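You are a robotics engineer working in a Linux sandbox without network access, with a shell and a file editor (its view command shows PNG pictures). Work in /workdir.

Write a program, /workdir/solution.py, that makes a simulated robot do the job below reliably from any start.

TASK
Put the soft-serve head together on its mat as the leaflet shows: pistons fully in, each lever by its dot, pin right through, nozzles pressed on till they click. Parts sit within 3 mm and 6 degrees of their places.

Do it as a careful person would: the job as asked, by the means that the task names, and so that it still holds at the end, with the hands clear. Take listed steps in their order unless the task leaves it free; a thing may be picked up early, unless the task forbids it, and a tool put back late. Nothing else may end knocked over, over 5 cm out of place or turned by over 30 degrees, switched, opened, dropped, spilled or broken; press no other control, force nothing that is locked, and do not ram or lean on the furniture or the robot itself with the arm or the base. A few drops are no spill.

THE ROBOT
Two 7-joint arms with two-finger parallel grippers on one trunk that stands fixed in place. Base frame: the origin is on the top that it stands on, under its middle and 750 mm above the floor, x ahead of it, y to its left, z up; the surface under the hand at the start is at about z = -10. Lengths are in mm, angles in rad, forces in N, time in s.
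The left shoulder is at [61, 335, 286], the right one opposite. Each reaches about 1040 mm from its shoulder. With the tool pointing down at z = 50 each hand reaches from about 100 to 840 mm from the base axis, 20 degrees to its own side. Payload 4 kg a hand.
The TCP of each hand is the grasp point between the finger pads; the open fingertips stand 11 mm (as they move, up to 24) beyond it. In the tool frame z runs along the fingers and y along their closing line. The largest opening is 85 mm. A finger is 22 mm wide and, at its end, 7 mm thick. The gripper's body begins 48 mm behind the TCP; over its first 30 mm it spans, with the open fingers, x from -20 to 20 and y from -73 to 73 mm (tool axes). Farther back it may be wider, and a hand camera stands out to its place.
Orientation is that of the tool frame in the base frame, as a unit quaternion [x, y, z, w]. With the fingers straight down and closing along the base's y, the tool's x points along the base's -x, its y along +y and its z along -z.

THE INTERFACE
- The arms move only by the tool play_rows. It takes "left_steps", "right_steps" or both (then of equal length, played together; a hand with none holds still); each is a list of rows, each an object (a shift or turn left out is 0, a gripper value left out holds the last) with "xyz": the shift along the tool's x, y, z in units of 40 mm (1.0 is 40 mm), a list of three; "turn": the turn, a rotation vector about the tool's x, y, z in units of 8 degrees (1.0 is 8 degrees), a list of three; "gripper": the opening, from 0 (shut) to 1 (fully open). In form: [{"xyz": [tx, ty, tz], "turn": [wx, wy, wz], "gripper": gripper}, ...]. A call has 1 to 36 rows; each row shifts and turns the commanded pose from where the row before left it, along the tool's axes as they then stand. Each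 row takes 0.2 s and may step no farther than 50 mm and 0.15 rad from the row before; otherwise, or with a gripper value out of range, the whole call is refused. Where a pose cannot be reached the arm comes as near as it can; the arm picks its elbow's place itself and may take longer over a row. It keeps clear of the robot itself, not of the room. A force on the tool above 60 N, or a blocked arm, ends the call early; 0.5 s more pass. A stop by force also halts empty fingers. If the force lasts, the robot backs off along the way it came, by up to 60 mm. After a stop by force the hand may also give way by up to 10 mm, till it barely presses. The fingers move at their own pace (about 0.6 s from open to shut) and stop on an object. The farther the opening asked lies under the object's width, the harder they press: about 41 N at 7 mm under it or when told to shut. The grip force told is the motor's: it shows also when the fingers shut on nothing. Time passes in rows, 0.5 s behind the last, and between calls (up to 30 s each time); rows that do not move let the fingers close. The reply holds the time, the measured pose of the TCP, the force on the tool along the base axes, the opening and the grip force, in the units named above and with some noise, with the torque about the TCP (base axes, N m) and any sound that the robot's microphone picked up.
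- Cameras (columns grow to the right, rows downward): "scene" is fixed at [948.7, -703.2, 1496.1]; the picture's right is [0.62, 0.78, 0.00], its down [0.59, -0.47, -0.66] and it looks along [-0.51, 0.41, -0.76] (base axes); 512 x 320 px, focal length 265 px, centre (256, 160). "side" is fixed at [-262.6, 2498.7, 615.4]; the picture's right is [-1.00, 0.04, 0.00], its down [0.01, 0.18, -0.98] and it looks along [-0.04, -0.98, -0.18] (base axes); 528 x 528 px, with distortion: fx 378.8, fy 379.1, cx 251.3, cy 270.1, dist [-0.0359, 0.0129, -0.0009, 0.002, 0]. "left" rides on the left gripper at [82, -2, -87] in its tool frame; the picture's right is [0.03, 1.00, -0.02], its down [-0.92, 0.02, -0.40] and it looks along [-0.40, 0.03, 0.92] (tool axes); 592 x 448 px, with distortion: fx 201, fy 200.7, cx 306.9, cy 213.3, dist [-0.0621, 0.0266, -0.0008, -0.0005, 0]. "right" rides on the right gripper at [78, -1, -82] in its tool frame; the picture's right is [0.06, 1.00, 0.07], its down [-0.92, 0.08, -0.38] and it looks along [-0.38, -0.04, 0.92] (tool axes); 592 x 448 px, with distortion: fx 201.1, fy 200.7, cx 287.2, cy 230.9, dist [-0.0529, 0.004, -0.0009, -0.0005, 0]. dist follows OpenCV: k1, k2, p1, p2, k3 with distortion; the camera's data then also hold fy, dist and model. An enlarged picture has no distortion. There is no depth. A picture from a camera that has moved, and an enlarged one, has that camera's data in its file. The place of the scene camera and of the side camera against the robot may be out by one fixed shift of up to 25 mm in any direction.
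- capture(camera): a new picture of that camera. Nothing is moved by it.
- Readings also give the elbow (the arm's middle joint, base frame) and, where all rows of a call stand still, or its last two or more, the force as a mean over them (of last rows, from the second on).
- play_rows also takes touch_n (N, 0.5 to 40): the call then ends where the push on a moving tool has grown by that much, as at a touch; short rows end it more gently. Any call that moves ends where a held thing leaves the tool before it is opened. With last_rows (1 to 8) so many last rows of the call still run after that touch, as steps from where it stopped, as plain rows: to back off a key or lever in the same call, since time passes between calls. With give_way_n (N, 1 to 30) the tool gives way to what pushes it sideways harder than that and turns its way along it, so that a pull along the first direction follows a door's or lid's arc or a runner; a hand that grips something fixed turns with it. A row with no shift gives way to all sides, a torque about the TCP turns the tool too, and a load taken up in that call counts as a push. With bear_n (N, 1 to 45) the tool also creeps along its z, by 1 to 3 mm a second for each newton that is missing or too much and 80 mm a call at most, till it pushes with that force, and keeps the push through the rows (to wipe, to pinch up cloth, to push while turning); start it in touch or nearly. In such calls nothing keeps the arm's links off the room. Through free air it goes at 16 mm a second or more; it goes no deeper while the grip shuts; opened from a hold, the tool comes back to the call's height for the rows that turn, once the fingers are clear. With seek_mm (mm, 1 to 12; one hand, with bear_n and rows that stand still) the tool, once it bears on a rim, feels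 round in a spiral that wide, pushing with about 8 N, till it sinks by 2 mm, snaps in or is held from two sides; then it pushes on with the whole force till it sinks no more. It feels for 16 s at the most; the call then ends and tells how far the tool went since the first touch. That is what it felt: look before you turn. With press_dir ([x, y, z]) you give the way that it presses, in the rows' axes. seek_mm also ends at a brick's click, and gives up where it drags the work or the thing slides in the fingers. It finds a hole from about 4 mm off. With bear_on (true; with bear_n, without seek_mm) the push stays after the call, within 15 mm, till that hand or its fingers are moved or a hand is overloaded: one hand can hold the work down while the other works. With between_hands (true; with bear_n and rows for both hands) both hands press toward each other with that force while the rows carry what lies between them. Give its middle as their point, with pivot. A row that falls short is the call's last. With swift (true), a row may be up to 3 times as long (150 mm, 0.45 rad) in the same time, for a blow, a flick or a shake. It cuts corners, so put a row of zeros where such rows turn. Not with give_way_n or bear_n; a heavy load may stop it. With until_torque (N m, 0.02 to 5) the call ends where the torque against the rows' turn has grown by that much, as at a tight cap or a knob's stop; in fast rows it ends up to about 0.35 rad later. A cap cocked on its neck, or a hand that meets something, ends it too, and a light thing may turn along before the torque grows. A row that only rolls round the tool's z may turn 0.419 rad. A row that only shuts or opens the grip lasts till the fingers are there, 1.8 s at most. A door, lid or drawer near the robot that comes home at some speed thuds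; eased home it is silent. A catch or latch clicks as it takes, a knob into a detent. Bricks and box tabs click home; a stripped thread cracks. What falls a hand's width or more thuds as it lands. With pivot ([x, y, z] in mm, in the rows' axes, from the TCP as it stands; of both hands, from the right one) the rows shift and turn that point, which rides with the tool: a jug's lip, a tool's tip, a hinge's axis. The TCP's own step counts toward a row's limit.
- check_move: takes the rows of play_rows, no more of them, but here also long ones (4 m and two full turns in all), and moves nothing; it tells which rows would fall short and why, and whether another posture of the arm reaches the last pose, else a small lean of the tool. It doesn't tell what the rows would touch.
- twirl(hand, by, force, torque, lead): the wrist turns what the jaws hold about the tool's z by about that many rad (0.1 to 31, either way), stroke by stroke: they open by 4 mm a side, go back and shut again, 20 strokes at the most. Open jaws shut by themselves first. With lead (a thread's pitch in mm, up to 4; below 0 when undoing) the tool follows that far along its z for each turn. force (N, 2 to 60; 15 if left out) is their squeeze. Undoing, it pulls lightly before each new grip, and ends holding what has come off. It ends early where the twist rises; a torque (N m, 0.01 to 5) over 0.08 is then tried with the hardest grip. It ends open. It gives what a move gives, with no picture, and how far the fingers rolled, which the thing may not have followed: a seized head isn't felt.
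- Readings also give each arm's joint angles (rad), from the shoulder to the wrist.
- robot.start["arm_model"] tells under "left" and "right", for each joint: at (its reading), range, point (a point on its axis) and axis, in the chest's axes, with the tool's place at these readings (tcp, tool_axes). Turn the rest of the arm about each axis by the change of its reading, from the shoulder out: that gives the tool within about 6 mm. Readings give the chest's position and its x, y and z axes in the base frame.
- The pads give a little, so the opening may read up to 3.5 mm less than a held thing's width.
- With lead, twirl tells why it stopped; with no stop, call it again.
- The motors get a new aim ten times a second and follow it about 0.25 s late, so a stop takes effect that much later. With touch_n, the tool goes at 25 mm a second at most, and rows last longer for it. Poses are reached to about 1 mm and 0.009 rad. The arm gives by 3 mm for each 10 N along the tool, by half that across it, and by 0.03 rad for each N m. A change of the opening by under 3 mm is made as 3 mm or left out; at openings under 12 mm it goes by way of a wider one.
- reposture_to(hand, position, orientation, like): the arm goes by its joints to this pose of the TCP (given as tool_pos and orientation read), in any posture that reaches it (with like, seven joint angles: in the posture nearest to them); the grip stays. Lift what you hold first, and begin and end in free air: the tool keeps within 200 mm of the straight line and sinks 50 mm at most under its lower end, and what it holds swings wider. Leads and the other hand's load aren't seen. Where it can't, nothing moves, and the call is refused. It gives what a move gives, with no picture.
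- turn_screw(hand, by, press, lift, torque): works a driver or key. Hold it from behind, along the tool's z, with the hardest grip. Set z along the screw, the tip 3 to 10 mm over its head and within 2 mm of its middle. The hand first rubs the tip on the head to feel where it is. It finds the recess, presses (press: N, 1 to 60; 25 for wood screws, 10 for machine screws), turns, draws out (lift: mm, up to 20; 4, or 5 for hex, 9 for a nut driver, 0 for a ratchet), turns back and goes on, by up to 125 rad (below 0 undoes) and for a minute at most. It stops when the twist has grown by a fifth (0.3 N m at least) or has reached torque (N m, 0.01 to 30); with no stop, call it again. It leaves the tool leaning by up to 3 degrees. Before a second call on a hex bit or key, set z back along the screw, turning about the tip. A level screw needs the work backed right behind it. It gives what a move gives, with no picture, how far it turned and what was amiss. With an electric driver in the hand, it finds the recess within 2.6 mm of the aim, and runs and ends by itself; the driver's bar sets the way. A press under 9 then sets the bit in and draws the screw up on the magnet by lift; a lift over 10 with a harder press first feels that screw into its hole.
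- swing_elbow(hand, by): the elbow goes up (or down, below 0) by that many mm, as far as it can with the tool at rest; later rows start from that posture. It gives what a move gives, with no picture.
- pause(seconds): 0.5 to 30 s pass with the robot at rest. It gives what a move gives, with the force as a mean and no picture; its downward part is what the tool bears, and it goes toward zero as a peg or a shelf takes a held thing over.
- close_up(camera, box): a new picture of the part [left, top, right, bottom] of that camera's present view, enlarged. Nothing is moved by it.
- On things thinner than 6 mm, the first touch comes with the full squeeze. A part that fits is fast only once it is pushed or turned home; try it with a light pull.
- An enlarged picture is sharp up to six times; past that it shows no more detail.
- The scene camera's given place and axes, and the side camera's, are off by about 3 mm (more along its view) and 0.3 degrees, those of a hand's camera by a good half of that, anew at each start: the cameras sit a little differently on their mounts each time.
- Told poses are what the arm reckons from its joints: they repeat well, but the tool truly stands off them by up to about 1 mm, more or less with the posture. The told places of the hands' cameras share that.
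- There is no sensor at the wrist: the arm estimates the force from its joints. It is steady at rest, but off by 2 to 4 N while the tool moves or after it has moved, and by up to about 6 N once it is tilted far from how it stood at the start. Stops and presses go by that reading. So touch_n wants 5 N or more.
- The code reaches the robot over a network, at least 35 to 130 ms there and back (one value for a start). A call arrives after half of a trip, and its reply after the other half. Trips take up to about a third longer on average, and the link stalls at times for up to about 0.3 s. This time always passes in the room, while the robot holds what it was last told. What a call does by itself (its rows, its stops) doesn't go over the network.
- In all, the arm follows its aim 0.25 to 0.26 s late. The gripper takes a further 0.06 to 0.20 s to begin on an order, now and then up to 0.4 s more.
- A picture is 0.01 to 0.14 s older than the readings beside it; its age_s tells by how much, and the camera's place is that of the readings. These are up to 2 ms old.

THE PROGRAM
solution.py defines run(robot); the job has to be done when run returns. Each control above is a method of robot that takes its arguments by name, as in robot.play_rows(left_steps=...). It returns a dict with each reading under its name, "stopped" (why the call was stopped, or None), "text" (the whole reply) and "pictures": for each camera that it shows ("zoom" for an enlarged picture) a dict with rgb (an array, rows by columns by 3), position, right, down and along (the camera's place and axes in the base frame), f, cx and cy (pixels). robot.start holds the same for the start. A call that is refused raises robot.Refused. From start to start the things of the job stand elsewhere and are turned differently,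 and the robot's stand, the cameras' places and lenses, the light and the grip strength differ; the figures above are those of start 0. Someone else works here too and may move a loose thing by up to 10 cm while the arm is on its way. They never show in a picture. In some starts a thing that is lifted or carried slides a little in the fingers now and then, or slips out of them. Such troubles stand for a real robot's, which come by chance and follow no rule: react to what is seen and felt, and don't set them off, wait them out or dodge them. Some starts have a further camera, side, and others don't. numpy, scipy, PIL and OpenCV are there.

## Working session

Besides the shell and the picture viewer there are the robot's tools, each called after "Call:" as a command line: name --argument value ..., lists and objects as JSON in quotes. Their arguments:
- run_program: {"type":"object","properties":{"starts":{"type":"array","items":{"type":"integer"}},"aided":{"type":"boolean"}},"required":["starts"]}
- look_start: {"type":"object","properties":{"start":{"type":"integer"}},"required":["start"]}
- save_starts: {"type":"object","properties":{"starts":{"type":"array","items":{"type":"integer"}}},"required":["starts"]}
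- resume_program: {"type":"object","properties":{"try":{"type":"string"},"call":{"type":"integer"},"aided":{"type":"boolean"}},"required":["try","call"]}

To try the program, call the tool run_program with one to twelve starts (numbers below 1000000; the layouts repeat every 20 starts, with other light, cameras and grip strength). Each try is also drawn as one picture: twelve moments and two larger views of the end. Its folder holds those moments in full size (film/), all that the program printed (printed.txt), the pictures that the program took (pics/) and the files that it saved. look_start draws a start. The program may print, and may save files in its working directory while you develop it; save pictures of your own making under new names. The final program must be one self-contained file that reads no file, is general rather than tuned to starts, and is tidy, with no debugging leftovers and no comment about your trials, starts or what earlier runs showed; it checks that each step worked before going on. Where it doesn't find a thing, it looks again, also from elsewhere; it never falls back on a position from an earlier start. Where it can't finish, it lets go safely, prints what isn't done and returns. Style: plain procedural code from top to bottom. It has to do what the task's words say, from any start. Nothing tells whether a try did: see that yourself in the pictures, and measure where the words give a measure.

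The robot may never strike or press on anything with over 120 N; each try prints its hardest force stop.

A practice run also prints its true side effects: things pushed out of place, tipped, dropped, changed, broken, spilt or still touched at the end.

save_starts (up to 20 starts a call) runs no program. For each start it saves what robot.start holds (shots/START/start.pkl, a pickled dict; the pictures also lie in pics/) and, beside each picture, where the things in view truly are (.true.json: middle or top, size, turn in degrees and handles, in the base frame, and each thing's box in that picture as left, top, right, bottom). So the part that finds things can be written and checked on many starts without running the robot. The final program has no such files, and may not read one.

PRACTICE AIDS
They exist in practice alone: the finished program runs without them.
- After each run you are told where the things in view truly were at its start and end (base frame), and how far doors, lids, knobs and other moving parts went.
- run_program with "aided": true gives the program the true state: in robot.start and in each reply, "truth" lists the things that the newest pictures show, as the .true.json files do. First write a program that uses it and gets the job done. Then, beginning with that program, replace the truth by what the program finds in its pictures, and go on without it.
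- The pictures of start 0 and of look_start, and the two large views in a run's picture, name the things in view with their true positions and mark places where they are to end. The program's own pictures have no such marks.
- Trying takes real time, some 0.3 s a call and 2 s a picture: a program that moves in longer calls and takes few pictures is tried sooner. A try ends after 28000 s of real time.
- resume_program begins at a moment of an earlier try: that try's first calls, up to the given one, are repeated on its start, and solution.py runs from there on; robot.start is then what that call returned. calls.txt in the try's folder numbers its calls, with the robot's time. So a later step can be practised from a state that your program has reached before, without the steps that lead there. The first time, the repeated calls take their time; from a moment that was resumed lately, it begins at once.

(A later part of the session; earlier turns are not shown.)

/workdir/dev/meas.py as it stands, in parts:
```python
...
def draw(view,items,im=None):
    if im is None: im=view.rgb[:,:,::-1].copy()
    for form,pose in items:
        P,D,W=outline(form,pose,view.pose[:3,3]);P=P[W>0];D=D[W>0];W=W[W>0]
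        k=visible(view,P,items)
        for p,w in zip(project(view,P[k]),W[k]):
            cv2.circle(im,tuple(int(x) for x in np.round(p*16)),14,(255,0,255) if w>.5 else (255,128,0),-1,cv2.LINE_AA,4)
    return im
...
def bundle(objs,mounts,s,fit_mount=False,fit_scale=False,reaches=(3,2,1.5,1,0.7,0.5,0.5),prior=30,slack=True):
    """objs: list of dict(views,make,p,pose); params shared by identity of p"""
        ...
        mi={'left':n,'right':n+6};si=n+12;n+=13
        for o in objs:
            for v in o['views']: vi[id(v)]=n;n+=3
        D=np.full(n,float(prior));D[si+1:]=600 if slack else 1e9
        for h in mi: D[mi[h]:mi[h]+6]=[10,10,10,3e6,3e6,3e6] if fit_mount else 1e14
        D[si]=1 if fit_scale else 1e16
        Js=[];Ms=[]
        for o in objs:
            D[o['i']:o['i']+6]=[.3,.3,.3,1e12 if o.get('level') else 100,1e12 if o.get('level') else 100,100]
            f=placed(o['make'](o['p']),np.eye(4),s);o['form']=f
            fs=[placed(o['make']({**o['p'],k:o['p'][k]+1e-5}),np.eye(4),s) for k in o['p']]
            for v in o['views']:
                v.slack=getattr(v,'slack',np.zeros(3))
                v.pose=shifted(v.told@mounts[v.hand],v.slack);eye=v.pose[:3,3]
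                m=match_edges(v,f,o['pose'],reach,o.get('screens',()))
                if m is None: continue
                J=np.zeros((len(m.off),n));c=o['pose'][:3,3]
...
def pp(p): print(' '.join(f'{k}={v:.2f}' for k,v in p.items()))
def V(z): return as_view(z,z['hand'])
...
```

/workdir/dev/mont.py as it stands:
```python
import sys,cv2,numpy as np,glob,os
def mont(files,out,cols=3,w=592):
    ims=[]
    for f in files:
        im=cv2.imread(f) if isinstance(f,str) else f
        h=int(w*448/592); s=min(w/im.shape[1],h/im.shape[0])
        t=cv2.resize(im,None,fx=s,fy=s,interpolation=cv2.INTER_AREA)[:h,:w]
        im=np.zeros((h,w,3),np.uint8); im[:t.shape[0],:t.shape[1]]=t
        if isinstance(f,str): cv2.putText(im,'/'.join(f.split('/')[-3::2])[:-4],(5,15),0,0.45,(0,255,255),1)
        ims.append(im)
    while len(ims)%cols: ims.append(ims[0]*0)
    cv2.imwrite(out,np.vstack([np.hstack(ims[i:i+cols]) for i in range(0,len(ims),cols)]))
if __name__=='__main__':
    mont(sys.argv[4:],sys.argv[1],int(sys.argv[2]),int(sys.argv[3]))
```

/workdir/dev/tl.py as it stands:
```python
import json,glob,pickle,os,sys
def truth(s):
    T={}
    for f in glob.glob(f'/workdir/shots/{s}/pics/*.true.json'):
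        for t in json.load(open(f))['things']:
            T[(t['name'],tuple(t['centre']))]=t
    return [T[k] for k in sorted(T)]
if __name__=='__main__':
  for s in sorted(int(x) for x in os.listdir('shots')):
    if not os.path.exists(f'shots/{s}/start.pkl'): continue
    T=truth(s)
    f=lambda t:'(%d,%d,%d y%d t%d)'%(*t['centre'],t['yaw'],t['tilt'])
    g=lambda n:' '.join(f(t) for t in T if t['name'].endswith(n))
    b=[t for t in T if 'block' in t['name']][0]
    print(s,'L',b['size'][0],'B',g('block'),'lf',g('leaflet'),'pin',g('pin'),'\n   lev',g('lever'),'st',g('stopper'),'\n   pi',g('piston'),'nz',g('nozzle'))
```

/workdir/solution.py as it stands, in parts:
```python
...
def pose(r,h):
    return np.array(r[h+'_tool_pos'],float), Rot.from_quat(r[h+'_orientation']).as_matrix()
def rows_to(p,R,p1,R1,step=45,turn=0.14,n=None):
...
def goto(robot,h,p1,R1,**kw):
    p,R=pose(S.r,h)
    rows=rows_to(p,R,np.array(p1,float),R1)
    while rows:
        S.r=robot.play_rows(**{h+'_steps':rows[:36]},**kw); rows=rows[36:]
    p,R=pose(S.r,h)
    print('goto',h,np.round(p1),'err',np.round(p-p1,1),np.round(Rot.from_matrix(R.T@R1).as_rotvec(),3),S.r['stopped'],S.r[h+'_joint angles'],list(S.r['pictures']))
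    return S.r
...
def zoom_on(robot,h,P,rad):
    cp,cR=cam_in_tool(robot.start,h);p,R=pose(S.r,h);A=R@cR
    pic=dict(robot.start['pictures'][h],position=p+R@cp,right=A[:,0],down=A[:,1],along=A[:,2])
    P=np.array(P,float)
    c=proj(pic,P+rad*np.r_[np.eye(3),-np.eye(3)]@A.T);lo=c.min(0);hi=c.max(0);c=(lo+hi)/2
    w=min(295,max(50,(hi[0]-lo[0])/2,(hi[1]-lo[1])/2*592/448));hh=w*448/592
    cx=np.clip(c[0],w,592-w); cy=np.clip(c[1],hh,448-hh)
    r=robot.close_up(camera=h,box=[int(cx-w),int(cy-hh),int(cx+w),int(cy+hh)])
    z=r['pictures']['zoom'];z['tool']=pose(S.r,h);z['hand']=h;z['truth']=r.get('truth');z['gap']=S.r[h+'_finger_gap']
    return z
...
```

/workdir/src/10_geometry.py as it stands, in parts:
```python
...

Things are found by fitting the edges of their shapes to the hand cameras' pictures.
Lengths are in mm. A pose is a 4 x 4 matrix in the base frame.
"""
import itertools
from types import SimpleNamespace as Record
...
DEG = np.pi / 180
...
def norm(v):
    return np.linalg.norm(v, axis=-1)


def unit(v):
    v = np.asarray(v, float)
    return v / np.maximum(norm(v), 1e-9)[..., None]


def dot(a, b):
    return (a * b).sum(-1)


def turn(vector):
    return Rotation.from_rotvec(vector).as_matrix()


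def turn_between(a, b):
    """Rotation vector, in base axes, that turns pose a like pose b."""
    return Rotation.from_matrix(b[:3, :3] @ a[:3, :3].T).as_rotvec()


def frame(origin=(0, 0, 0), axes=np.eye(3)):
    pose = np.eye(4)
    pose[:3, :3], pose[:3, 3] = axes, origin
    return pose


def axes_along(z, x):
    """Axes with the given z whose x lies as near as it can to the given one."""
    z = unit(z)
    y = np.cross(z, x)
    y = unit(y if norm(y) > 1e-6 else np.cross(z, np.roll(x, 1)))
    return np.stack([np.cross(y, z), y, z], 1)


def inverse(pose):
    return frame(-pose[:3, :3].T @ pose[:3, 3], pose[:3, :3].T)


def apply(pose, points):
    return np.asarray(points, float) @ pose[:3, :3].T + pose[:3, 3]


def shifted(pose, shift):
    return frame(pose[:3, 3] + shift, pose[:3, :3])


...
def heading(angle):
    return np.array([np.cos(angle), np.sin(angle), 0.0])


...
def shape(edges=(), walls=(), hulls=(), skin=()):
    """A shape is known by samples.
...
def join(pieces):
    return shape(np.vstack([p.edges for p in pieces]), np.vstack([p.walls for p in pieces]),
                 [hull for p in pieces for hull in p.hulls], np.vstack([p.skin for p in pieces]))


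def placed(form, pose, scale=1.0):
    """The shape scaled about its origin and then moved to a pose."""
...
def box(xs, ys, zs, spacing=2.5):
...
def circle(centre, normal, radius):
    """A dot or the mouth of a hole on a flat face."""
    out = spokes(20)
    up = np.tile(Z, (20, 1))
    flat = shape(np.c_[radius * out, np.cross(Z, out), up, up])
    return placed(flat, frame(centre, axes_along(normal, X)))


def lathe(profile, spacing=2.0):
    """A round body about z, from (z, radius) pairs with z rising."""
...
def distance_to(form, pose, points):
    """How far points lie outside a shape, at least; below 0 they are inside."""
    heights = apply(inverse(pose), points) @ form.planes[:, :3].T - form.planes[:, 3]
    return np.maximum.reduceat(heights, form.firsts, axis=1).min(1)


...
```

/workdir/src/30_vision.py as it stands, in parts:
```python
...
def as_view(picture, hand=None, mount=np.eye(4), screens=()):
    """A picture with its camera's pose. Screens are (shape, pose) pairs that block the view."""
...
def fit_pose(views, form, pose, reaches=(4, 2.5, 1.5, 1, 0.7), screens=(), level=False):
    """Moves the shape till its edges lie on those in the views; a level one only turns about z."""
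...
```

View /workdir/v/a.png

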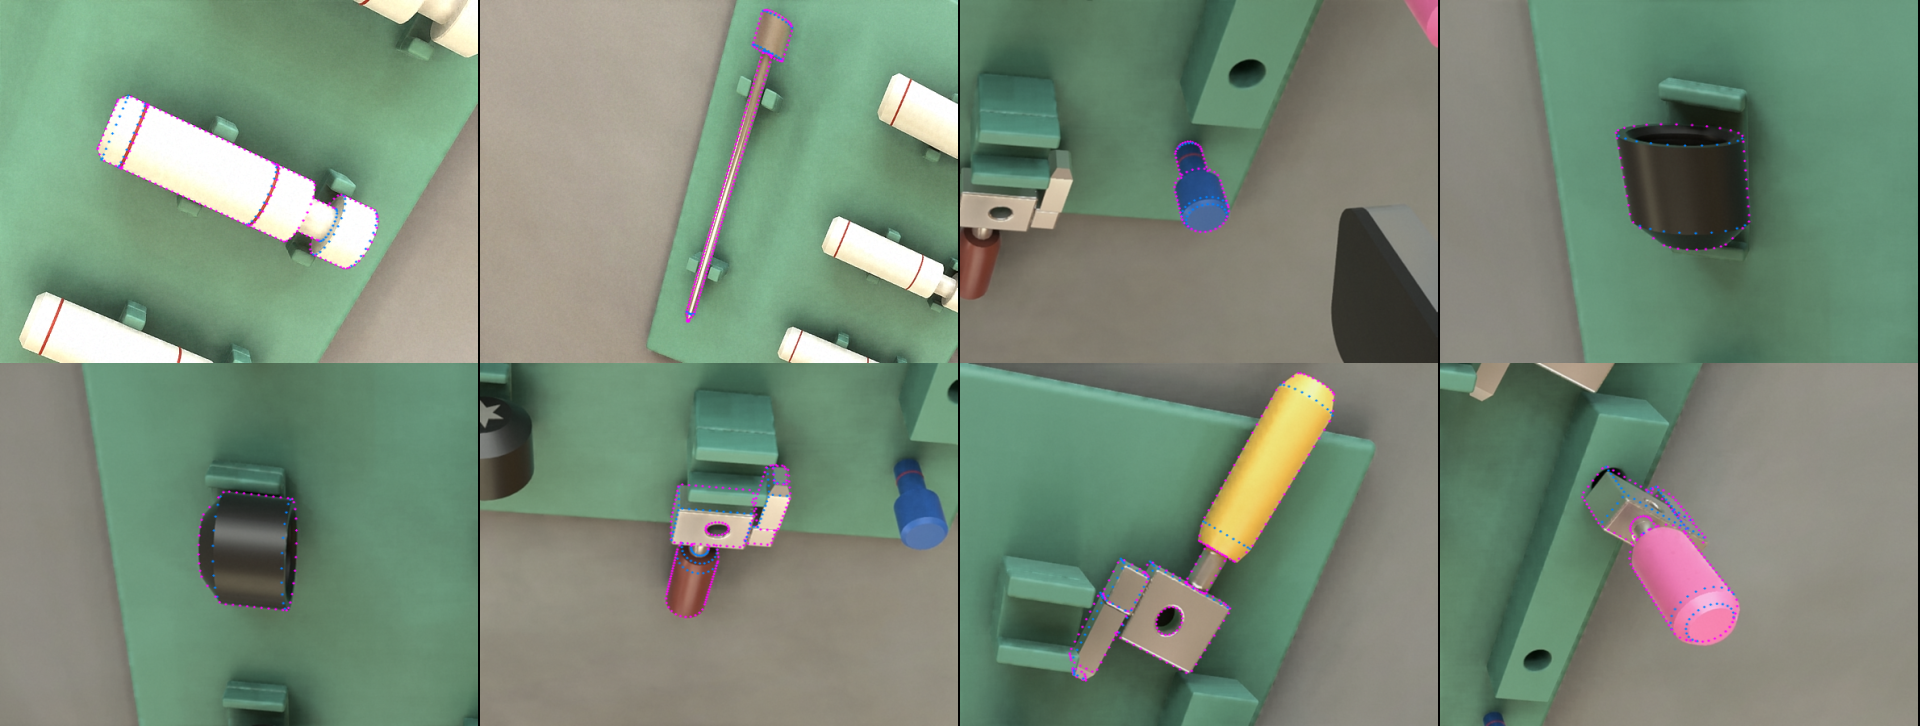

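View /workdir/v/b.png

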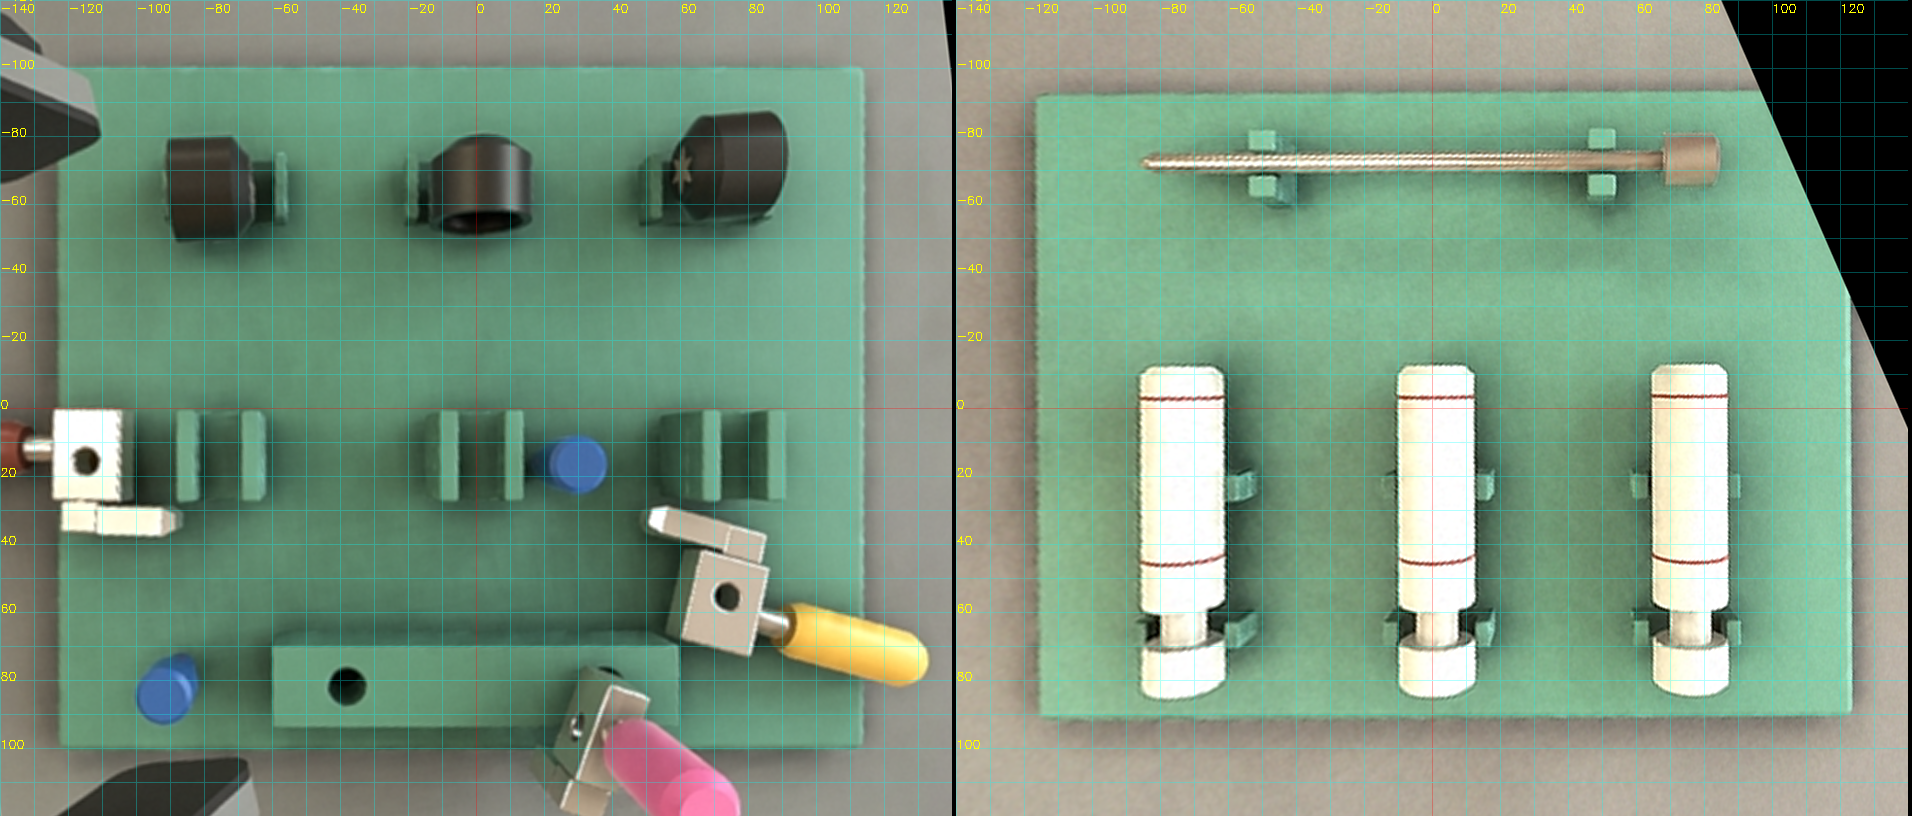

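```bash
cd /workdir; cat > dev/meas3.py <<'E'
from meas import *
cal=pickle.load(open('dev/cal.pkl','rb'))
def lb(p):
    L=[box((-130,130),(-110,110),(0,p['t']),6),box((-p['rx'],p['rx']),(p['ry0'],p['ry1']),(p['t'],p['rz']))]
    for s in(-1,0,1):
        x=s*p['pitch']
        L+=[box((x-p['hw'],x+p['hw']),(p['hy0'],p['hy1']),(p['t'],p['hf'])),box((x-p['nw'],x+p['nw']),(p['ny0'],p['ny1']),(p['t'],p['nf']))]
        for k in(-1,1): L+=[box((x+k*p['hi'],x+k*p['hw']),(p['hy0'],p['hy1']),(p['hf'],p['hz'])),box((x+k*p['ni'],x+k*p['nw']),(p['ny0'],p['ny1']),(p['nf'],p['nz']))]
    return join(L)
def pb(p):
    L=[box((-130,130),(-100,100),(0,p['t']),6)]
    for s in(-1,0,1):
        x=s*p['pitch']
        for y in (p['y0'],p['y1']):
            L+=[box((x-p['w'],x+p['w']),(y-p['d'],y+p['d']),(p['t'],p['f']))]
            for k in(-1,1): L+=[box((x+k*p['i'],x+k*p['w']),(y-p['d'],y+p['d']),(p['f'],p['z']))]
    for s in(-1,1):
        for k in(-1,1): L+=[box((s*p['px']-p['pd'],s*p['px']+p['pd']),(p['py']+k*p['pi'],p['py']+k*p['pw']),(p['t'],p['pz']))]
    return join(L)
ims=[]
for f,C1,C2 in (('g1',(570,-399,0,-13),(552,222,0,-19)),('g18',(661,-394,-6,-14),(657,187,-6,24))):
    d=pickle.load(open(f'dev/{f}.pkl','rb'));s,mounts,_=cal[f]
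    for key,mk,C,p in (('lboard',lb,C1,dict(t=10,rx=60,ry0=-94,ry1=-70,rz=32,pitch=75,hw=11.5,hi=6.5,hy0=-26,hy1=-1,hf=30,hz=40,nw=20,ni=16,ny0=55,ny1=75,nf=13,nz=21)),('pboard',pb,C2,dict(t=10,pitch=75,y0=-22,y1=-64,d=4,w=16,i=11.5,f=16,z=25,px=50,pd=4,py=72,pi=3.5,pw=9.5,pz=29))):
        o=dict(views=[V(z) for z in d[key]],make=mk,p=p,pose=frame(C[:3],turn(Z*C[3]*DEG)),level=True)
        bundle([o],mounts,s,reaches=(3,3,2,2,1.5,1,1),prior=3);print(o['pose'][:3,3]);pp(p)
        ims.append(draw(o['views'][3],[(o['form'],o['pose'])]))
mont(ims[:2],'v/a.png',2,592)
from tl import truth
for s in list(range(17))+[18,19,37]:
    T=truth(s);b=[t for t in T if 'block' in t['name']][0];F=inverse(frame(b['centre'],turn(Z*b['yaw']*DEG)))
    o=f"{s} "
    for t in T:
        if any(k in t['name'] for k in('leaflet','mat','board')): o+=' %s %s %d |'%(t['name'][:5],np.round(apply(F,t['centre'])[:2]),t['yaw']-b['yaw']-90)
        elif not any(k in t['name'] for k in('lever','piston','pin','nozzle','stopper','block')): o+=' %s %s'%(t['name'],np.array(t['centre']))
    print(o)
E
time python3 dev/meas3.py
```

```text
[ 569.94 -398.67   -1.92]
t=8.76 rx=59.75 ry0=-94.66 ry1=-71.01 rz=32.17 pitch=74.95 hw=11.80 hi=6.67 hy0=-27.19 hy1=-1.76 hf=31.96 hz=40.23 nw=17.78 ni=16.64 ny0=55.39 ny1=74.00 nf=12.58 nz=23.44
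[552.34 222.5   -2.55]
t=8.89 pitch=75.05 y0=-20.73 y1=-64.70 d=0.06 w=15.59 i=11.37 f=14.70 z=25.60 px=49.90 pd=3.90 py=71.56 pi=3.96 pw=9.61 pz=30.21Traceback (most recent call last):
  File "/workdir/dev/meas3.py", line 26, in <module>
    ims.append(draw(o['views'][3],[(o['form'],o['pose'])]))
                    ~~~~~~~~~~^^^
IndexError: list index out of range

real	0m2.955s
user	0m4.404s
sys	0m0.144s
```

View /workdir/v/a.png

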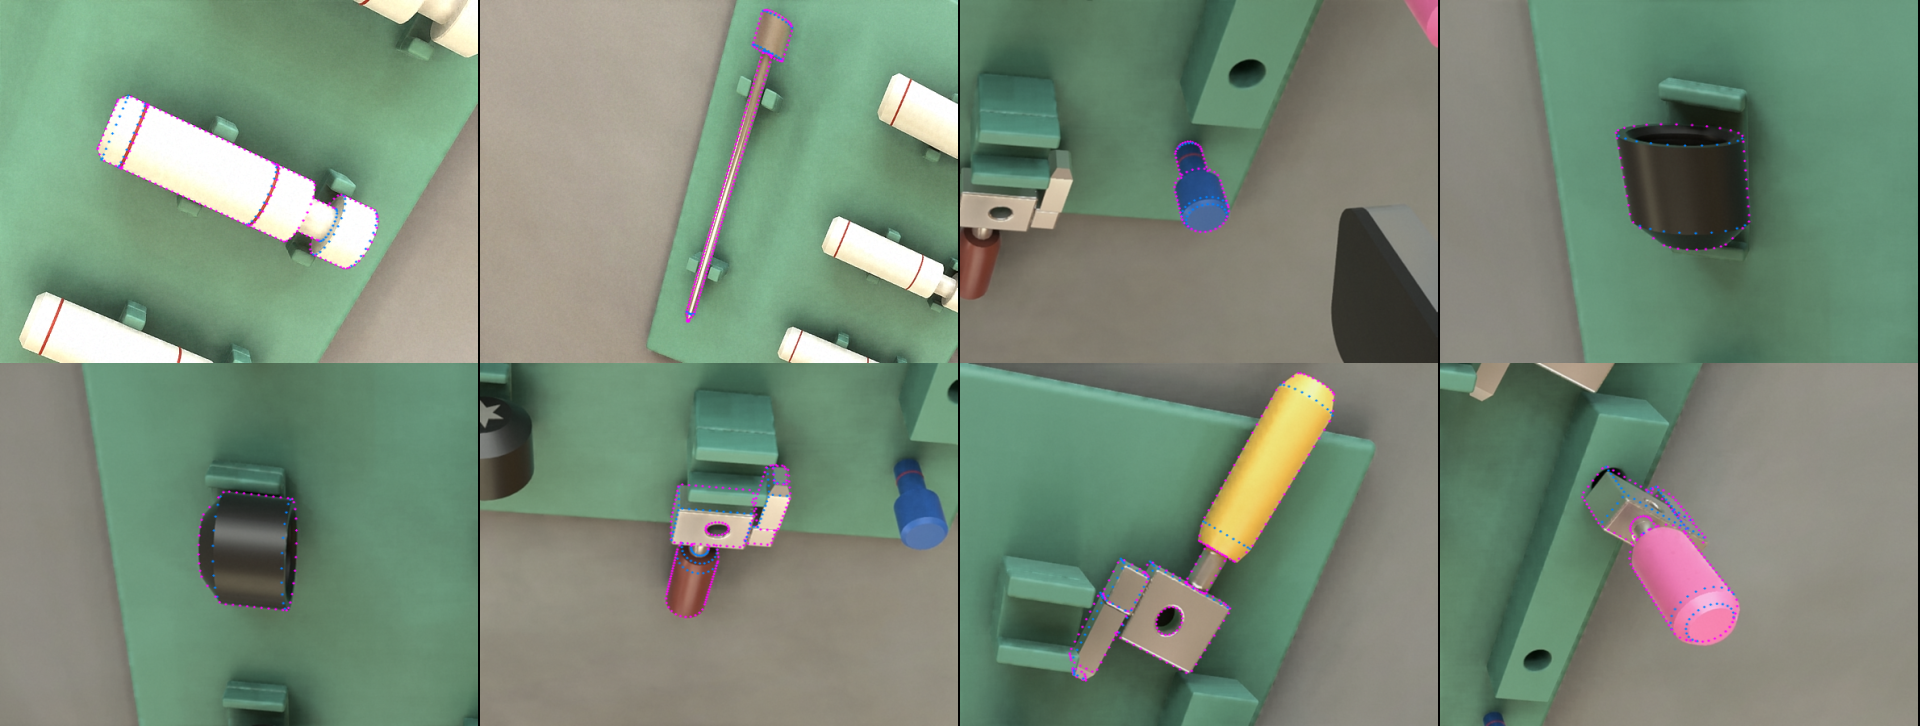

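```bash
cd /workdir; sed -i "s/o\['views'\]\[3\]/o['views'][-1]/; s/^mont(ims\[:2\]/mont(ims[2:]/" dev/meas3.py; sed -i "s/D\[o\['i'\]:o\['i'\]+6\]=\[.3,.3,.3,/D[o['i']:o['i']+6]=[.3,.3,o.get('zp',.3),/" dev/meas.py; sed -i "s/level=True)/level=True,zp=1e9)/" dev/meas3.py; python3 dev/meas3.py
```

```text
[ 569.92 -398.75   -0.  ]
t=6.85 rx=59.74 ry0=-94.57 ry1=-70.92 rz=30.14 pitch=74.92 hw=11.79 hi=6.64 hy0=-27.11 hy1=-1.62 hf=30.09 hz=38.22 nw=18.05 ni=16.82 ny0=55.42 ny1=74.24 nf=10.72 nz=21.94
[552.33 222.46  -0.  ]
t=6.16 pitch=75.04 y0=-20.65 y1=-64.61 d=0.07 w=15.58 i=11.42 f=12.40 z=23.00 px=49.90 pd=3.89 py=71.59 pi=3.97 pw=9.61 pz=27.53
[ 660.77 -393.49   -6.  ]
t=8.03 rx=59.80 ry0=-94.70 ry1=-71.16 rz=31.23 pitch=75.14 hw=11.75 hi=6.83 hy0=-27.62 hy1=-2.14 hf=28.65 hz=39.07 nw=17.71 ni=17.72 ny0=55.81 ny1=75.74 nf=11.71 nz=24.69
[656.55 188.46  -6.  ]
t=8.08 pitch=74.80 y0=-23.70 y1=-66.95 d=3.96 w=15.73 i=11.32 f=14.78 z=25.67 px=49.52 pd=3.68 py=72.02 pi=2.30 pw=9.55 pz=29.95
0  blue napkin [ 275. -458.    7.] pisto [ 17. 297.] 23 | rubbe [-0. 21.] 0 |
1  lever [  14. -280.] -14 | pisto [  7. 341.] -20 | soft- [-283.   70.] 8 |
2  lever [  28. -261.] 1 | rubbe [ 0. 21.] 0 | soft- [-278.  115.] -7 |
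3  lever [  44. -249.] -10 | rubbe [-0. 20.] 0 | soft- [-280.   12.] -3 |
4  lever [  63. -258.] -5 | rubbe [ 0. 22.] 0 | soft- [-275.  -12.] -4 |
5  lever [  22. -253.] 4 | pisto [ 29. 318.] -24 | soft- [-271.  -27.] 11 |
6  lever [  31. -263.] 0 | pisto [ 15. 330.] -10 | soft- [-276.   59.] 2 |
7  pisto [ 25. 261.] -3 | rubbe [ 1. 20.] 0 | soft- [-271.   89.] -10 |
8  lever [  33. -254.] 11 | pisto [ -7. 338.] 4 | rubbe [-0. 21.] 0 |
9  lever [  27. -274.] 7 | pisto [ 55. 336.] -22 | soft- [-280.    1.] 4 |
10  lever [  28. -299.] -29 | rubbe [ 0. 20.] 0 | soft- [-276.  -71.] 7 |
11  lever [   9. -277.] 29 | pisto [ 54. 339.] -44 | soft- [-273.   -5.] -6 |
12  pisto [ 10. 293.] -2 | rubbe [-1. 22.] 0 | soft- [-270.    8.] -4 |
13  lever [  33. -249.] 0 | pisto [ 11. 284.] 1 | soft- [-281.   -0.] 1 |
14  blue napkin [ 244. -440.    8.] pisto [-21. 291.] 8 | rubbe [-1. 22.] 0 |
15  lever [  33. -241.] 2 | rubbe [-0. 22.] 0 | soft- [-282.  -17.] -2 |
16  pisto [ -4. 313.] 33 | rubbe [ 0. 19.] 0 |
18  pisto [ 29. 311.] 24 | rubbe [ 0. 19.] 0 | soft- [-275.  -48.] -2 |
19  pisto [  9. 284.] -12 | red t-shirt [ 118. -167.   13.] soft- [-270.   15.] -4 |
37  lever [  29. -247.] 2 | pisto [  1. 311.] -7 | soft- [-278.  -59.] -4 |
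```

View /workdir/v/a.png

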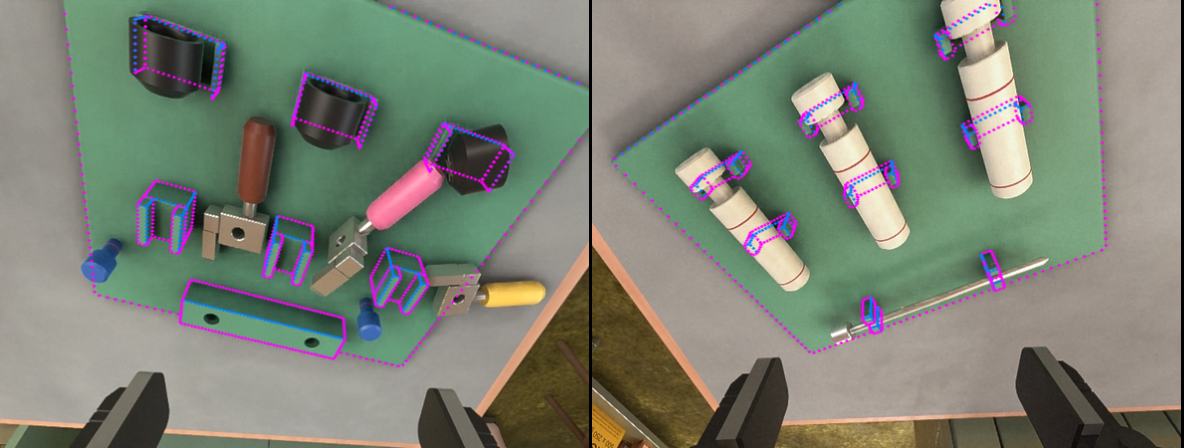

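```bash
cd /workdir; cat > src/20_shapes.py <<'E'
# ---------------------------------------------------------------- the things, at nominal size
# Block: x runs along the row of bores, y from the spouts to the bores' mouths, z up from its foot.
# Parts: z runs from the end that goes in first (a lever: from its hub's foot) to the outer end.

STATIONS = (-52, 0, 52)
COLOURS = ("brown", "yellow", "pink")


def block_shape():
    pieces = [box((-83, 83), (-36, 36), (0, 48), 3)]
    for side in (-1, 1):
        pieces.append(circle((26 * side, -15, 48), Z, 5.2))
        for inner, outer in ((6.6, 45.4), (58.6, 74.9)):
            pieces += [box((inner * side, outer * side), (18.2, 35.9), (48, 67.7)),
                       circle((inner * side, 28, 59), -side * X, 3.6),
                       circle((outer * side, 28, 59), side * X, 3.6)]
    spout = lathe([(0, 11), (10, 11), (12, 9)])
    for x in STATIONS:
        pieces += [circle((x, -12, 48.1), Z, 7.5), circle((x, 36, 24), Y, 11.5),
                   circle((x, -48, 24), -Y, 6.5),
                   placed(spout, frame((x, -36, 24), axes_along(-Y, X)))]
    return join(pieces)


def lever_shape():
    return join([box((-5.8, 5.8), (-11.9, 15.9), (0.1, 21.9)), box((-5.8, 5.8), (16, 25.8), (7, 18.9)),
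                 box((-5.8, 5.8), (18, 26), (-13, 7)), box((-4, 4), (20, 24), (-17, -16)),
                 circle((5.8, 4, 11), X, 4.2), circle((-5.8, 4, 11), -X, 4.2),
                 lathe([(22, 4), (33, 4), (33, 6.8), (37, 8.5), (71.2, 8.5), (75, 6)])])


def piston_shape():
    body = lathe([(0, 8.5), (2.5, 11), (69.7, 11), (69.7, 6), (81.3, 6), (81.3, 11), (93, 11),
                  (94, 10)])
    return join([body] + [shape(lathe([(z - 0.5, 11), (z + 0.5, 11)]).edges) for z in (9, 56)])


def lever_board_shape():
    pieces = [box((-130, 130), (-110, 110), (0, 9.5), 3.5), box((-60, 60), (-95, -71), (9.5, 32))]
    for x in (-75, 0, 75):
        pieces += [box((x - 12, x + 12), (-28, -2), (9.5, 30)), box((x - 15, x + 15), (55, 75), (9.5, 13))]
        for side in (-1, 1):
            pieces += [box((x + 6.7 * side, x + 12 * side), (-28, -2), (30, 40)),
                       box((x + 15.5 * side, x + 19.5 * side), (55, 75), (9.5, 25))]
    return join(pieces)


def piston_board_shape():
    pieces = [box((-130, 130), (-100, 100), (0, 9.5), 3.5)]
    for x, y, side in itertools.product((-75, 0, 75), (-22, -66), (-1, 1)):
        pieces.append(box((x + 11.4 * side, x + 15.7 * side), (y - 4, y + 4), (9.5, 26)))
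    for x, side in itertools.product((-50, 50), (-1, 1)):
        pieces.append(box((x - 4, x + 4), (72 + 3.5 * side, 72 + 9.6 * side), (9.5, 29.5)))
    return join(pieces)


def leaflet_shape():
    """The sheet on its stand: it faces along x, with the middle of its foot at the origin."""
    return placed(box((-3, 0), (-210, 210), (0, 297), 10), frame(axes=turn(-27 * DEG * Y)))


SHAPES = {
    "block": block_shape(),
    "piston": piston_shape(),
    "nozzle": join([lathe([(0, 15), (18, 15), (23, 9)]), circle((0, 0, 0), -Z, 11.5)]),
    "stopper": lathe([(0, 3.6), (2, 4.75), (19.3, 4.75), (19.3, 8), (33.4, 8), (34.9, 6.5)], 1.2),
    "lever": lever_shape(),
    "pin": lathe([(0, 0.6), (6, 2.8), (154, 2.8), (154, 8), (169, 8), (170, 7)]),
    "lever board": lever_board_shape(),
    "piston board": piston_board_shape(),
    "leaflet": leaflet_shape(),
}


def fingertip(gap):
    """How far the fingertips stand beyond the TCP at an opening."""
    return np.sqrt(57.15 ** 2 - (gap / 2 - 4.9) ** 2) - 32.6


@functools.cache
def gripper_shape(gap):
    half, tip = gap / 2, fingertip(gap)
    pieces = [box((-20, 20), (-42, 42), (-95, -48), 8), lathe([(-230, 42), (-150, 39), (-92, 39)], 8),
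              box((-55, -30), (-18, 18), (-122, -78), 8), box((62, 102), (-25, 25), (-120, -76), 8),
              box((30, 70), (-15, 15), (-128, -98), 8), box((30, 74), (-48, 48), (-165, -132), 8)]
    for side in (-1, 1):
        pieces += [box((-11, 11), (side * half, side * (half + 7.5)), (tip - 38, tip)),
                   box((-8, 8), (side * (half + 7), side * (half + 13.5)), (tip - 40, tip - 6), 4),
                   box((-14, 14), (side * half, side * (half + 16)), (tip - 60, tip - 37), 4),
                   box((-14, 14), (side * (half + 14), side * (half + 34)), (-60, tip - 43), 4),
                   box((-20, 20), (side * 8, side * (half + 14)), (-80, tip - 58), 6),
                   box((-14, 14), (side * 40, side * (62 + 0.3 * half)), (-95, -38), 6)]
    return join(pieces)


E
sed -i 's/^import itertools/import functools\nimport itertools/' src/10_geometry.py
cat > src/40_arms.py <<'E'
# ---------------------------------------------------------------- the arms' reach

HANDS = ("left", "right")
OTHER = {"left": "right", "right": "left"}
SIDE = {"left": 1, "right": -1}
UPPER_ARM, FOREARM, WRIST_TO_TCP = 420.8, 314.4, 309.5
LINK_RADIUS = 50
FULL_GAP = 85


def shoulder(hand):
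    return np.array([60, 330 * SIDE[hand], 285.8])


def joint_signs(hand):
    side = SIDE[hand]
    return np.array([-side, 1, side, 1, side, 1, side])


def forward(hand, joints):
    """The tool's pose, the elbow and the wrist at these joint angles."""
    q = joints * joint_signs(hand)
    upper = turn(q[0] * Z) @ turn(q[1] * Y)
    fore = upper @ turn(q[2] * Z) @ turn(q[3] * Y)
    tool = fore @ turn(q[4] * Z) @ turn(q[5] * Y) @ turn((q[6] + np.pi) * Z)
    elbow = shoulder(hand) + UPPER_ARM * upper[:, 2]
    wrist = elbow + FOREARM * fore[:, 2]
    return frame(wrist + WRIST_TO_TCP * tool[:, 2], tool), elbow, wrist


def postures(hand, poses):
    """Joint angles with a raised elbow for each pose, and their strain; inf is out of reach."""
    swings = np.array([0, 0.3, -0.3, 0.6, -0.6])
    count = len(poses)
    poses, swing = np.repeat(poses, len(swings), 0), np.tile(swings, count)[:, None]
    to_wrist = poses[:, :3, 3] - WRIST_TO_TCP * poses[:, :3, 2] - shoulder(hand)
    length, line = norm(to_wrist)[:, None], unit(to_wrist)
    up = unit(Z - line * line[:, 2:])
    along = np.minimum((UPPER_ARM ** 2 - FOREARM ** 2 + length ** 2) / (2 * length), UPPER_ARM)
    out = np.cos(swing) * up + np.sin(swing) * np.cross(up, line)
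    upper = along * line + np.sqrt(np.maximum(UPPER_ARM ** 2 - along ** 2, 0)) * out
    angles, chain = [], Rotation.identity(len(poses))
    for link in (upper, to_wrist - upper, poses[:, :3, 2]):
        local = chain.inv().apply(unit(link))
        pair = np.c_[np.arctan2(local[:, 1], local[:, 0]), np.arccos(np.clip(local[:, 2], -1, 1))]
        angles.append(pair)
        chain = chain * Rotation.from_euler("ZY", pair)
    local = chain.inv().apply(-poses[:, :3, 0])
    q = np.c_[np.hstack(angles), np.arctan2(local[:, 1], local[:, 0])]
    room = np.c_[q[:, 3] - 0.33, 2.45 - q[:, 3], q[:, 5] - 0.2, 1.97 - q[:, 5],
                 2.7 - np.abs(q[:, [0, 2, 4]]), 2.85 - np.abs(q[:, 6]), 1.6 - q[:, 1]]
    strain = 2 * swing[:, 0] ** 2 + (np.maximum(1 - room / 0.35, 0) ** 2).sum(1)
    strain = np.where(room.min(1) > 0, strain, np.inf).reshape(count, -1)
    best = np.arange(count), strain.argmin(1)
    return q.reshape(count, -1, 7)[best] * joint_signs(hand), strain[best]


def arm_spine(hand, tool, elbow):
    """Points along the middle of the arm, from the shoulder to the gripper's body."""
    joints = [shoulder(hand), elbow, apply(tool, -WRIST_TO_TCP * Z), apply(tool, -170 * Z)]
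    return np.vstack([np.linspace(a, b, 9) for a, b in zip(joints, joints[1:])])


def tool_axes(camera_side, lean=0.0, toward=X):
    """Fingers down with the camera to one side, then with the wrist leant toward a direction."""
    return turn(lean * unit(np.cross(Z, toward))) @ axes_along(-Z, camera_side)


# ---------------------------------------------------------------- room to move

def tool_pose(cell, hand):
    return frame(cell.reading[hand + "_tool_pos"],
                 Rotation.from_quat(cell.reading[hand + "_orientation"]).as_matrix())


def finger_gap(cell, hand):
    return cell.reading[hand + "_finger_gap"]


def gripper(cell, hand):
    """The hand's shape and pose as they are now."""
    return gripper_shape(round(finger_gap(cell, hand))), tool_pose(cell, hand)


def known(cell, but=()):
    return [t for t in cell.things if t.pose is not None and not any(t is b for b in but)]


def surroundings(cell, but=(), hand=None):
    """Points on all known things and, for a hand, on the other hand."""
    bodies = [(t.form, t.pose) for t in known(cell, but)]
    if hand:
        bodies.append(gripper(cell, OTHER[hand]))
    return np.vstack([apply(pose, form.skin) for form, pose in bodies] + [np.zeros((0, 3))])


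def clearance(cell, form, pose, points, enough):
    """The room that a shape has from the points and the table, counted up to enough."""
    room = min(enough, (form.skin @ pose[2, :3]).min() + pose[2, 3] - cell.table)
    local = apply(inverse(pose), points)
    near = ((local > form.skin.min(0) - enough) & (local < form.skin.max(0) + enough)).all(1)
    return min(room, distance_to(form, pose, points[near]).min()) if near.any() else room


def arm_clearance(cell, hand, tool, joints, other_spine=None):
    """The room that the arm's links have from the leaflet and from the other arm."""
    spine = arm_spine(hand, tool, forward(hand, joints)[1])
    room = np.inf
    if other_spine is not None:
        room = norm(spine[:, None] - other_spine).min() - 2 * LINK_RADIUS
    if cell.leaflet.pose is not None:
        sheet = apply(cell.leaflet.pose, cell.leaflet.form.skin[::3])
        room = min(room, norm(spine[:, None] - sheet).min() - LINK_RADIUS)
    return room


def spine_now(cell, hand):
    return arm_spine(hand, tool_pose(cell, hand), np.array(cell.reading[hand + "_elbow"]))


def way_clearance(cell, hand, corners, points):
    """How much room is left over, at the tightest, on a way through these joint angles."""
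    form, tool = gripper(cell, hand)
    held, other_spine = cell.held[hand], spine_now(cell, OTHER[hand])
    error = tool[:3, 3] - forward(hand, corners[0])[0][:3, 3]
    ends = np.array([tool[:3, 3], forward(hand, corners[-1])[0][:3, 3]])
    spare = np.inf
    for leg, (first, last) in enumerate(zip(corners, corners[1:])):
        swept = np.abs((last - first) * [3, 3, 3, 2, 1.5, 1.5, 0.6]).max()
        for share in np.linspace(0, 1, 3 + int(swept / 0.1))[1:]:
            joints = first + share * (last - first)
            pose = shifted(forward(hand, joints)[0], error * (1 - share) * (leg == 0))
            wanted = min(30, 3 + 0.3 * norm(ends - pose[:3, 3]).min())
            room = min(clearance(cell, form, pose, points, 31),
                       arm_clearance(cell, hand, pose, joints, other_spine))
            if held:
                room = min(room, clearance(cell, held.form, pose @ held.in_hand, points, 31))
            spare = min(spare, room - wanted)
    return spare


# ---------------------------------------------------------------- moving

def note(cell, reply):
    """Keeps a move's readings; held things go along with their hands."""
    cell.reading = reply
    for hand, part in cell.held.items():
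        if part:
            part.pose = tool_pose(cell, hand) @ part.in_hand
    return reply


def glide(cell, hand, goal, speed=120, **stops):
    """Moves the tool straight to a pose. Tells why it was stopped, if it was."""
    start = tool_pose(cell, hand)
    shift = goal[:3, 3] - start[:3, 3]
    twist = start[:3, :3].T @ turn_between(start, goal)
    count = min(36, 1 + int(max(norm(shift) / (0.2 * speed), norm(twist) / 0.1)))
    rows = [{"xyz": (shift @ start[:3, :3] @ turn(twist * i / count) / count / 40).tolist(),
             "turn": (twist / count / (8 * DEG)).tolist()} for i in range(count)]
    return note(cell, cell.robot.play_rows(**{hand + "_steps": rows}, **stops))["stopped"]


def set_gap(cell, hand, gap):
    rows = [{"gripper": float(np.clip(gap / FULL_GAP, 0, 1))}]
    note(cell, cell.robot.play_rows(**{hand + "_steps": rows}))


def force_on(cell, hand):
    return np.array(note(cell, cell.robot.pause(seconds=0.5))[hand + "_wrist_force"])


def swing_to(cell, hand, joints):
    pose = forward(hand, joints)[0]
    note(cell, cell.robot.reposture_to(
        hand=hand, position=pose[:3, 3].tolist(), like=joints.tolist(),
        orientation=Rotation.from_matrix(pose[:3, :3]).as_quat().tolist()))


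def travel(cell, hand, goal):
    """Brings the tool to a pose in free air, going over what is in the way. Tells if it did."""
    joints, strain = postures(hand, [goal])
    if np.isinf(strain[0]):
        return False
    start, end = np.array(cell.reading[hand + "_joint angles"]), joints[0]
    points = surroundings(cell, [cell.held[hand]], hand)
    lift = np.array([0, -1, 0, 0.3, 0, 0.3, 0])
    for first, last in ((0, 0), (0.12, 0), (0, 0.12), (0.12, 0.12), (0.25, 0), (0, 0.25),
                        (0.25, 0.25), (0.45, 0.45)):
        corners = [start] + [q + by * lift for q, by in ((start, first), (end, last)) if by] + [end]
        if way_clearance(cell, hand, corners, points) >= 0:
            try:
                for corner in corners[1:]:
                    swing_to(cell, hand, corner)
            except cell.robot.Refused:
                return False
            return norm(tool_pose(cell, hand)[:3, 3] - goal[:3, 3]) < 5
    return False


# ---------------------------------------------------------------- looking

def camera_in_tool(start, hand):
    tool = frame(start[hand + "_tool_pos"],
                 Rotation.from_quat(start[hand + "_orientation"]).as_matrix())
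    return inverse(tool) @ as_view(start["pictures"][hand]).told


def hand_view(cell, hand, picture):
    return as_view(picture, hand, cell.mount[hand], [gripper(cell, h) for h in HANDS])


def look(cell, hand):
    return hand_view(cell, hand, cell.robot.capture(camera=hand)["pictures"][hand])


def look_at(cell, hand, points, margin=8):
    """An enlarged view that just holds the points."""
    lens = cell.robot.start["pictures"][hand]
    size = np.array(lens["rgb"].shape[1::-1])
    local = apply(inverse(tool_pose(cell, hand) @ cell.camera[hand]), np.reshape(points, (-1, 3)))
    local = np.vstack([local + margin * step for step in (X, -X, Y, -Y)])
    flat = np.clip(local[:, :2] / np.maximum(local[:, 2:], 20), -1.5, 1.5)
    squared = dot(flat, flat)[:, None]
    k1, k2 = lens.get("dist", (0, 0))[:2]
    pixels = lens["f"] * flat * (1 + k1 * squared + k2 * squared ** 2) + [lens["cx"], lens["cy"]]
    low, high = np.clip([pixels.min(0), pixels.max(0)], 0, size)
    half = size * np.clip(((high - low) / size).max(), 0.17, 0.9) / 2
    centre = np.clip((low + high) / 2, half, size - half)
    corners = np.round(np.r_[centre - half, centre + half]).astype(int).tolist()
    return hand_view(cell, hand, cell.robot.close_up(camera=hand, box=corners)["pictures"]["zoom"])


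def viewpoint(cell, hand, axes, target, distance):
    """The tool's pose at which its camera has the target in view, clear of the fingers."""
    camera = frame(axes=axes) @ cell.camera[hand]
    return frame(target - apply(camera, distance * unit([0, -0.25, 1])), axes)


E
cat > dev/xcommon.py <<'E'
import pickle
np.set_printoptions(precision=2,suppress=True,linewidth=170)
def xcell(robot):
    cell=Record(robot=robot,reading=robot.start,things=[],held={h:None for h in HANDS},table=-10,mount={h:np.eye(4) for h in HANDS},camera={h:camera_in_tool(robot.start,h) for h in HANDS},leaflet=Record(pose=None))
    return cell
def go(cell,h,p):
    q,c=postures(h,[p]); assert np.isfinite(c[0]),q
    swing_to(cell,h,q[0])
def extra(r): return {k:v for k,v in r.items() if not k.startswith(('left_','right_','chest','text','truth','pictures','time','left joints','right joints')) and v is not None}
E
cat > dev/x1.py <<'E'
def run(robot):
    cell=xcell(robot);T=robot.start['truth']
    g=lambda n:[t for t in T if t['name'].endswith(n)]
    b=g('block')[0];s=b['size'][0]/166
    B=frame(b['centre'],turn(Z*b['yaw']*DEG))@frame((0,6*s,-34*s))
    F={k:placed(v,np.eye(4),s) for k,v in SHAPES.items()}
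    go(cell,'right',frame((500,-350,200),tool_axes(X)))
    go(cell,'left',frame((520,200,200),tool_axes(X)))
    goal=tool_pose(cell,'left')
    for i in range(6):
        goal=shifted(goal,[0.4,0,0] if i<3 else [0,0,0]);glide(cell,'left',goal);p=tool_pose(cell,'left');print('small',p[:3,3]-goal[:3,3],turn_between(goal,p)/DEG)
    t=g('piston')[1];ax=heading((t['yaw']+90)*DEG)
    P=frame(t['centre'],axes_along(ax,Z))@frame((0,0,-47*s))
    G=frame(apply(P,(0,0,78*s))+Z*(fingertip(21)-10),tool_axes(-ax))
    set_gap(cell,'left',45);go(cell,'left',shifted(G,70*Z))
    P=fit_pose([look_at(cell,'left',apply(P,F['piston'].skin))],F['piston'],P,level=True);print(P[:3,3])
    G=frame(apply(P,(0,0,96*s))+Z*(fingertip(21)-9),tool_axes(-P[:3,2]))
    glide(cell,'left',G);set_gap(cell,'left',0);print(finger_gap(cell,'left'),force_on(cell,'left'))
    inh=inverse(tool_pose(cell,'left'))@P
    glide(cell,'left',shifted(G,90*Z))
    pre=B@frame((0,44*s,24*s),axes_along(Y,Z))
    go(cell,'left',shifted(pre@inverse(inh),80*Z));glide(cell,'left',pre@inverse(inh))
    for i in range(2):
        P=tool_pose(cell,'left')@inh
        v=look_at(cell,'left',np.r_[apply(P,F['piston'].skin),apply(B,F['block'].skin)])
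        P1=fit_pose([v],F['piston'],P);B1=fit_pose([v],F['block'],B,level=True)
        print('P',P1[:3,3]-P[:3,3],turn_between(P,P1)/DEG,'B',B1[:3,3]-B[:3,3],turn_between(B,B1)/DEG);B=B1;inh=inverse(tool_pose(cell,'left'))@P1
        pre=B@frame((0,44*s,24*s),axes_along(Y,Z));glide(cell,'left',pre@inverse(inh))
    f0=force_on(cell,'left');S0=pre@inverse(inh)
    for d in range(8,90,8):
        glide(cell,'left',shifted(S0,-d*B[:3,1]),20);e=extra(cell.reading)
        f=force_on(cell,'left')-f0
        tr=robot.capture(camera='scene')['truth']
        print(d,(tool_pose(cell,'left')[:3,3]-S0[:3,3])@B[:3,:3],f,e,[t['centre'] for t in tr if 'block' in t['name']])
    set_gap(cell,'left',45);glide(cell,'left',shifted(tool_pose(cell,'left'),70*Z));look_at(cell,'left',apply(B,F['block'].skin),40)
E
cat src/[1-4]*.py dev/xcommon.py dev/x1.py > solution.py; python3 -c "import solution"
```

```text
(no output)
```

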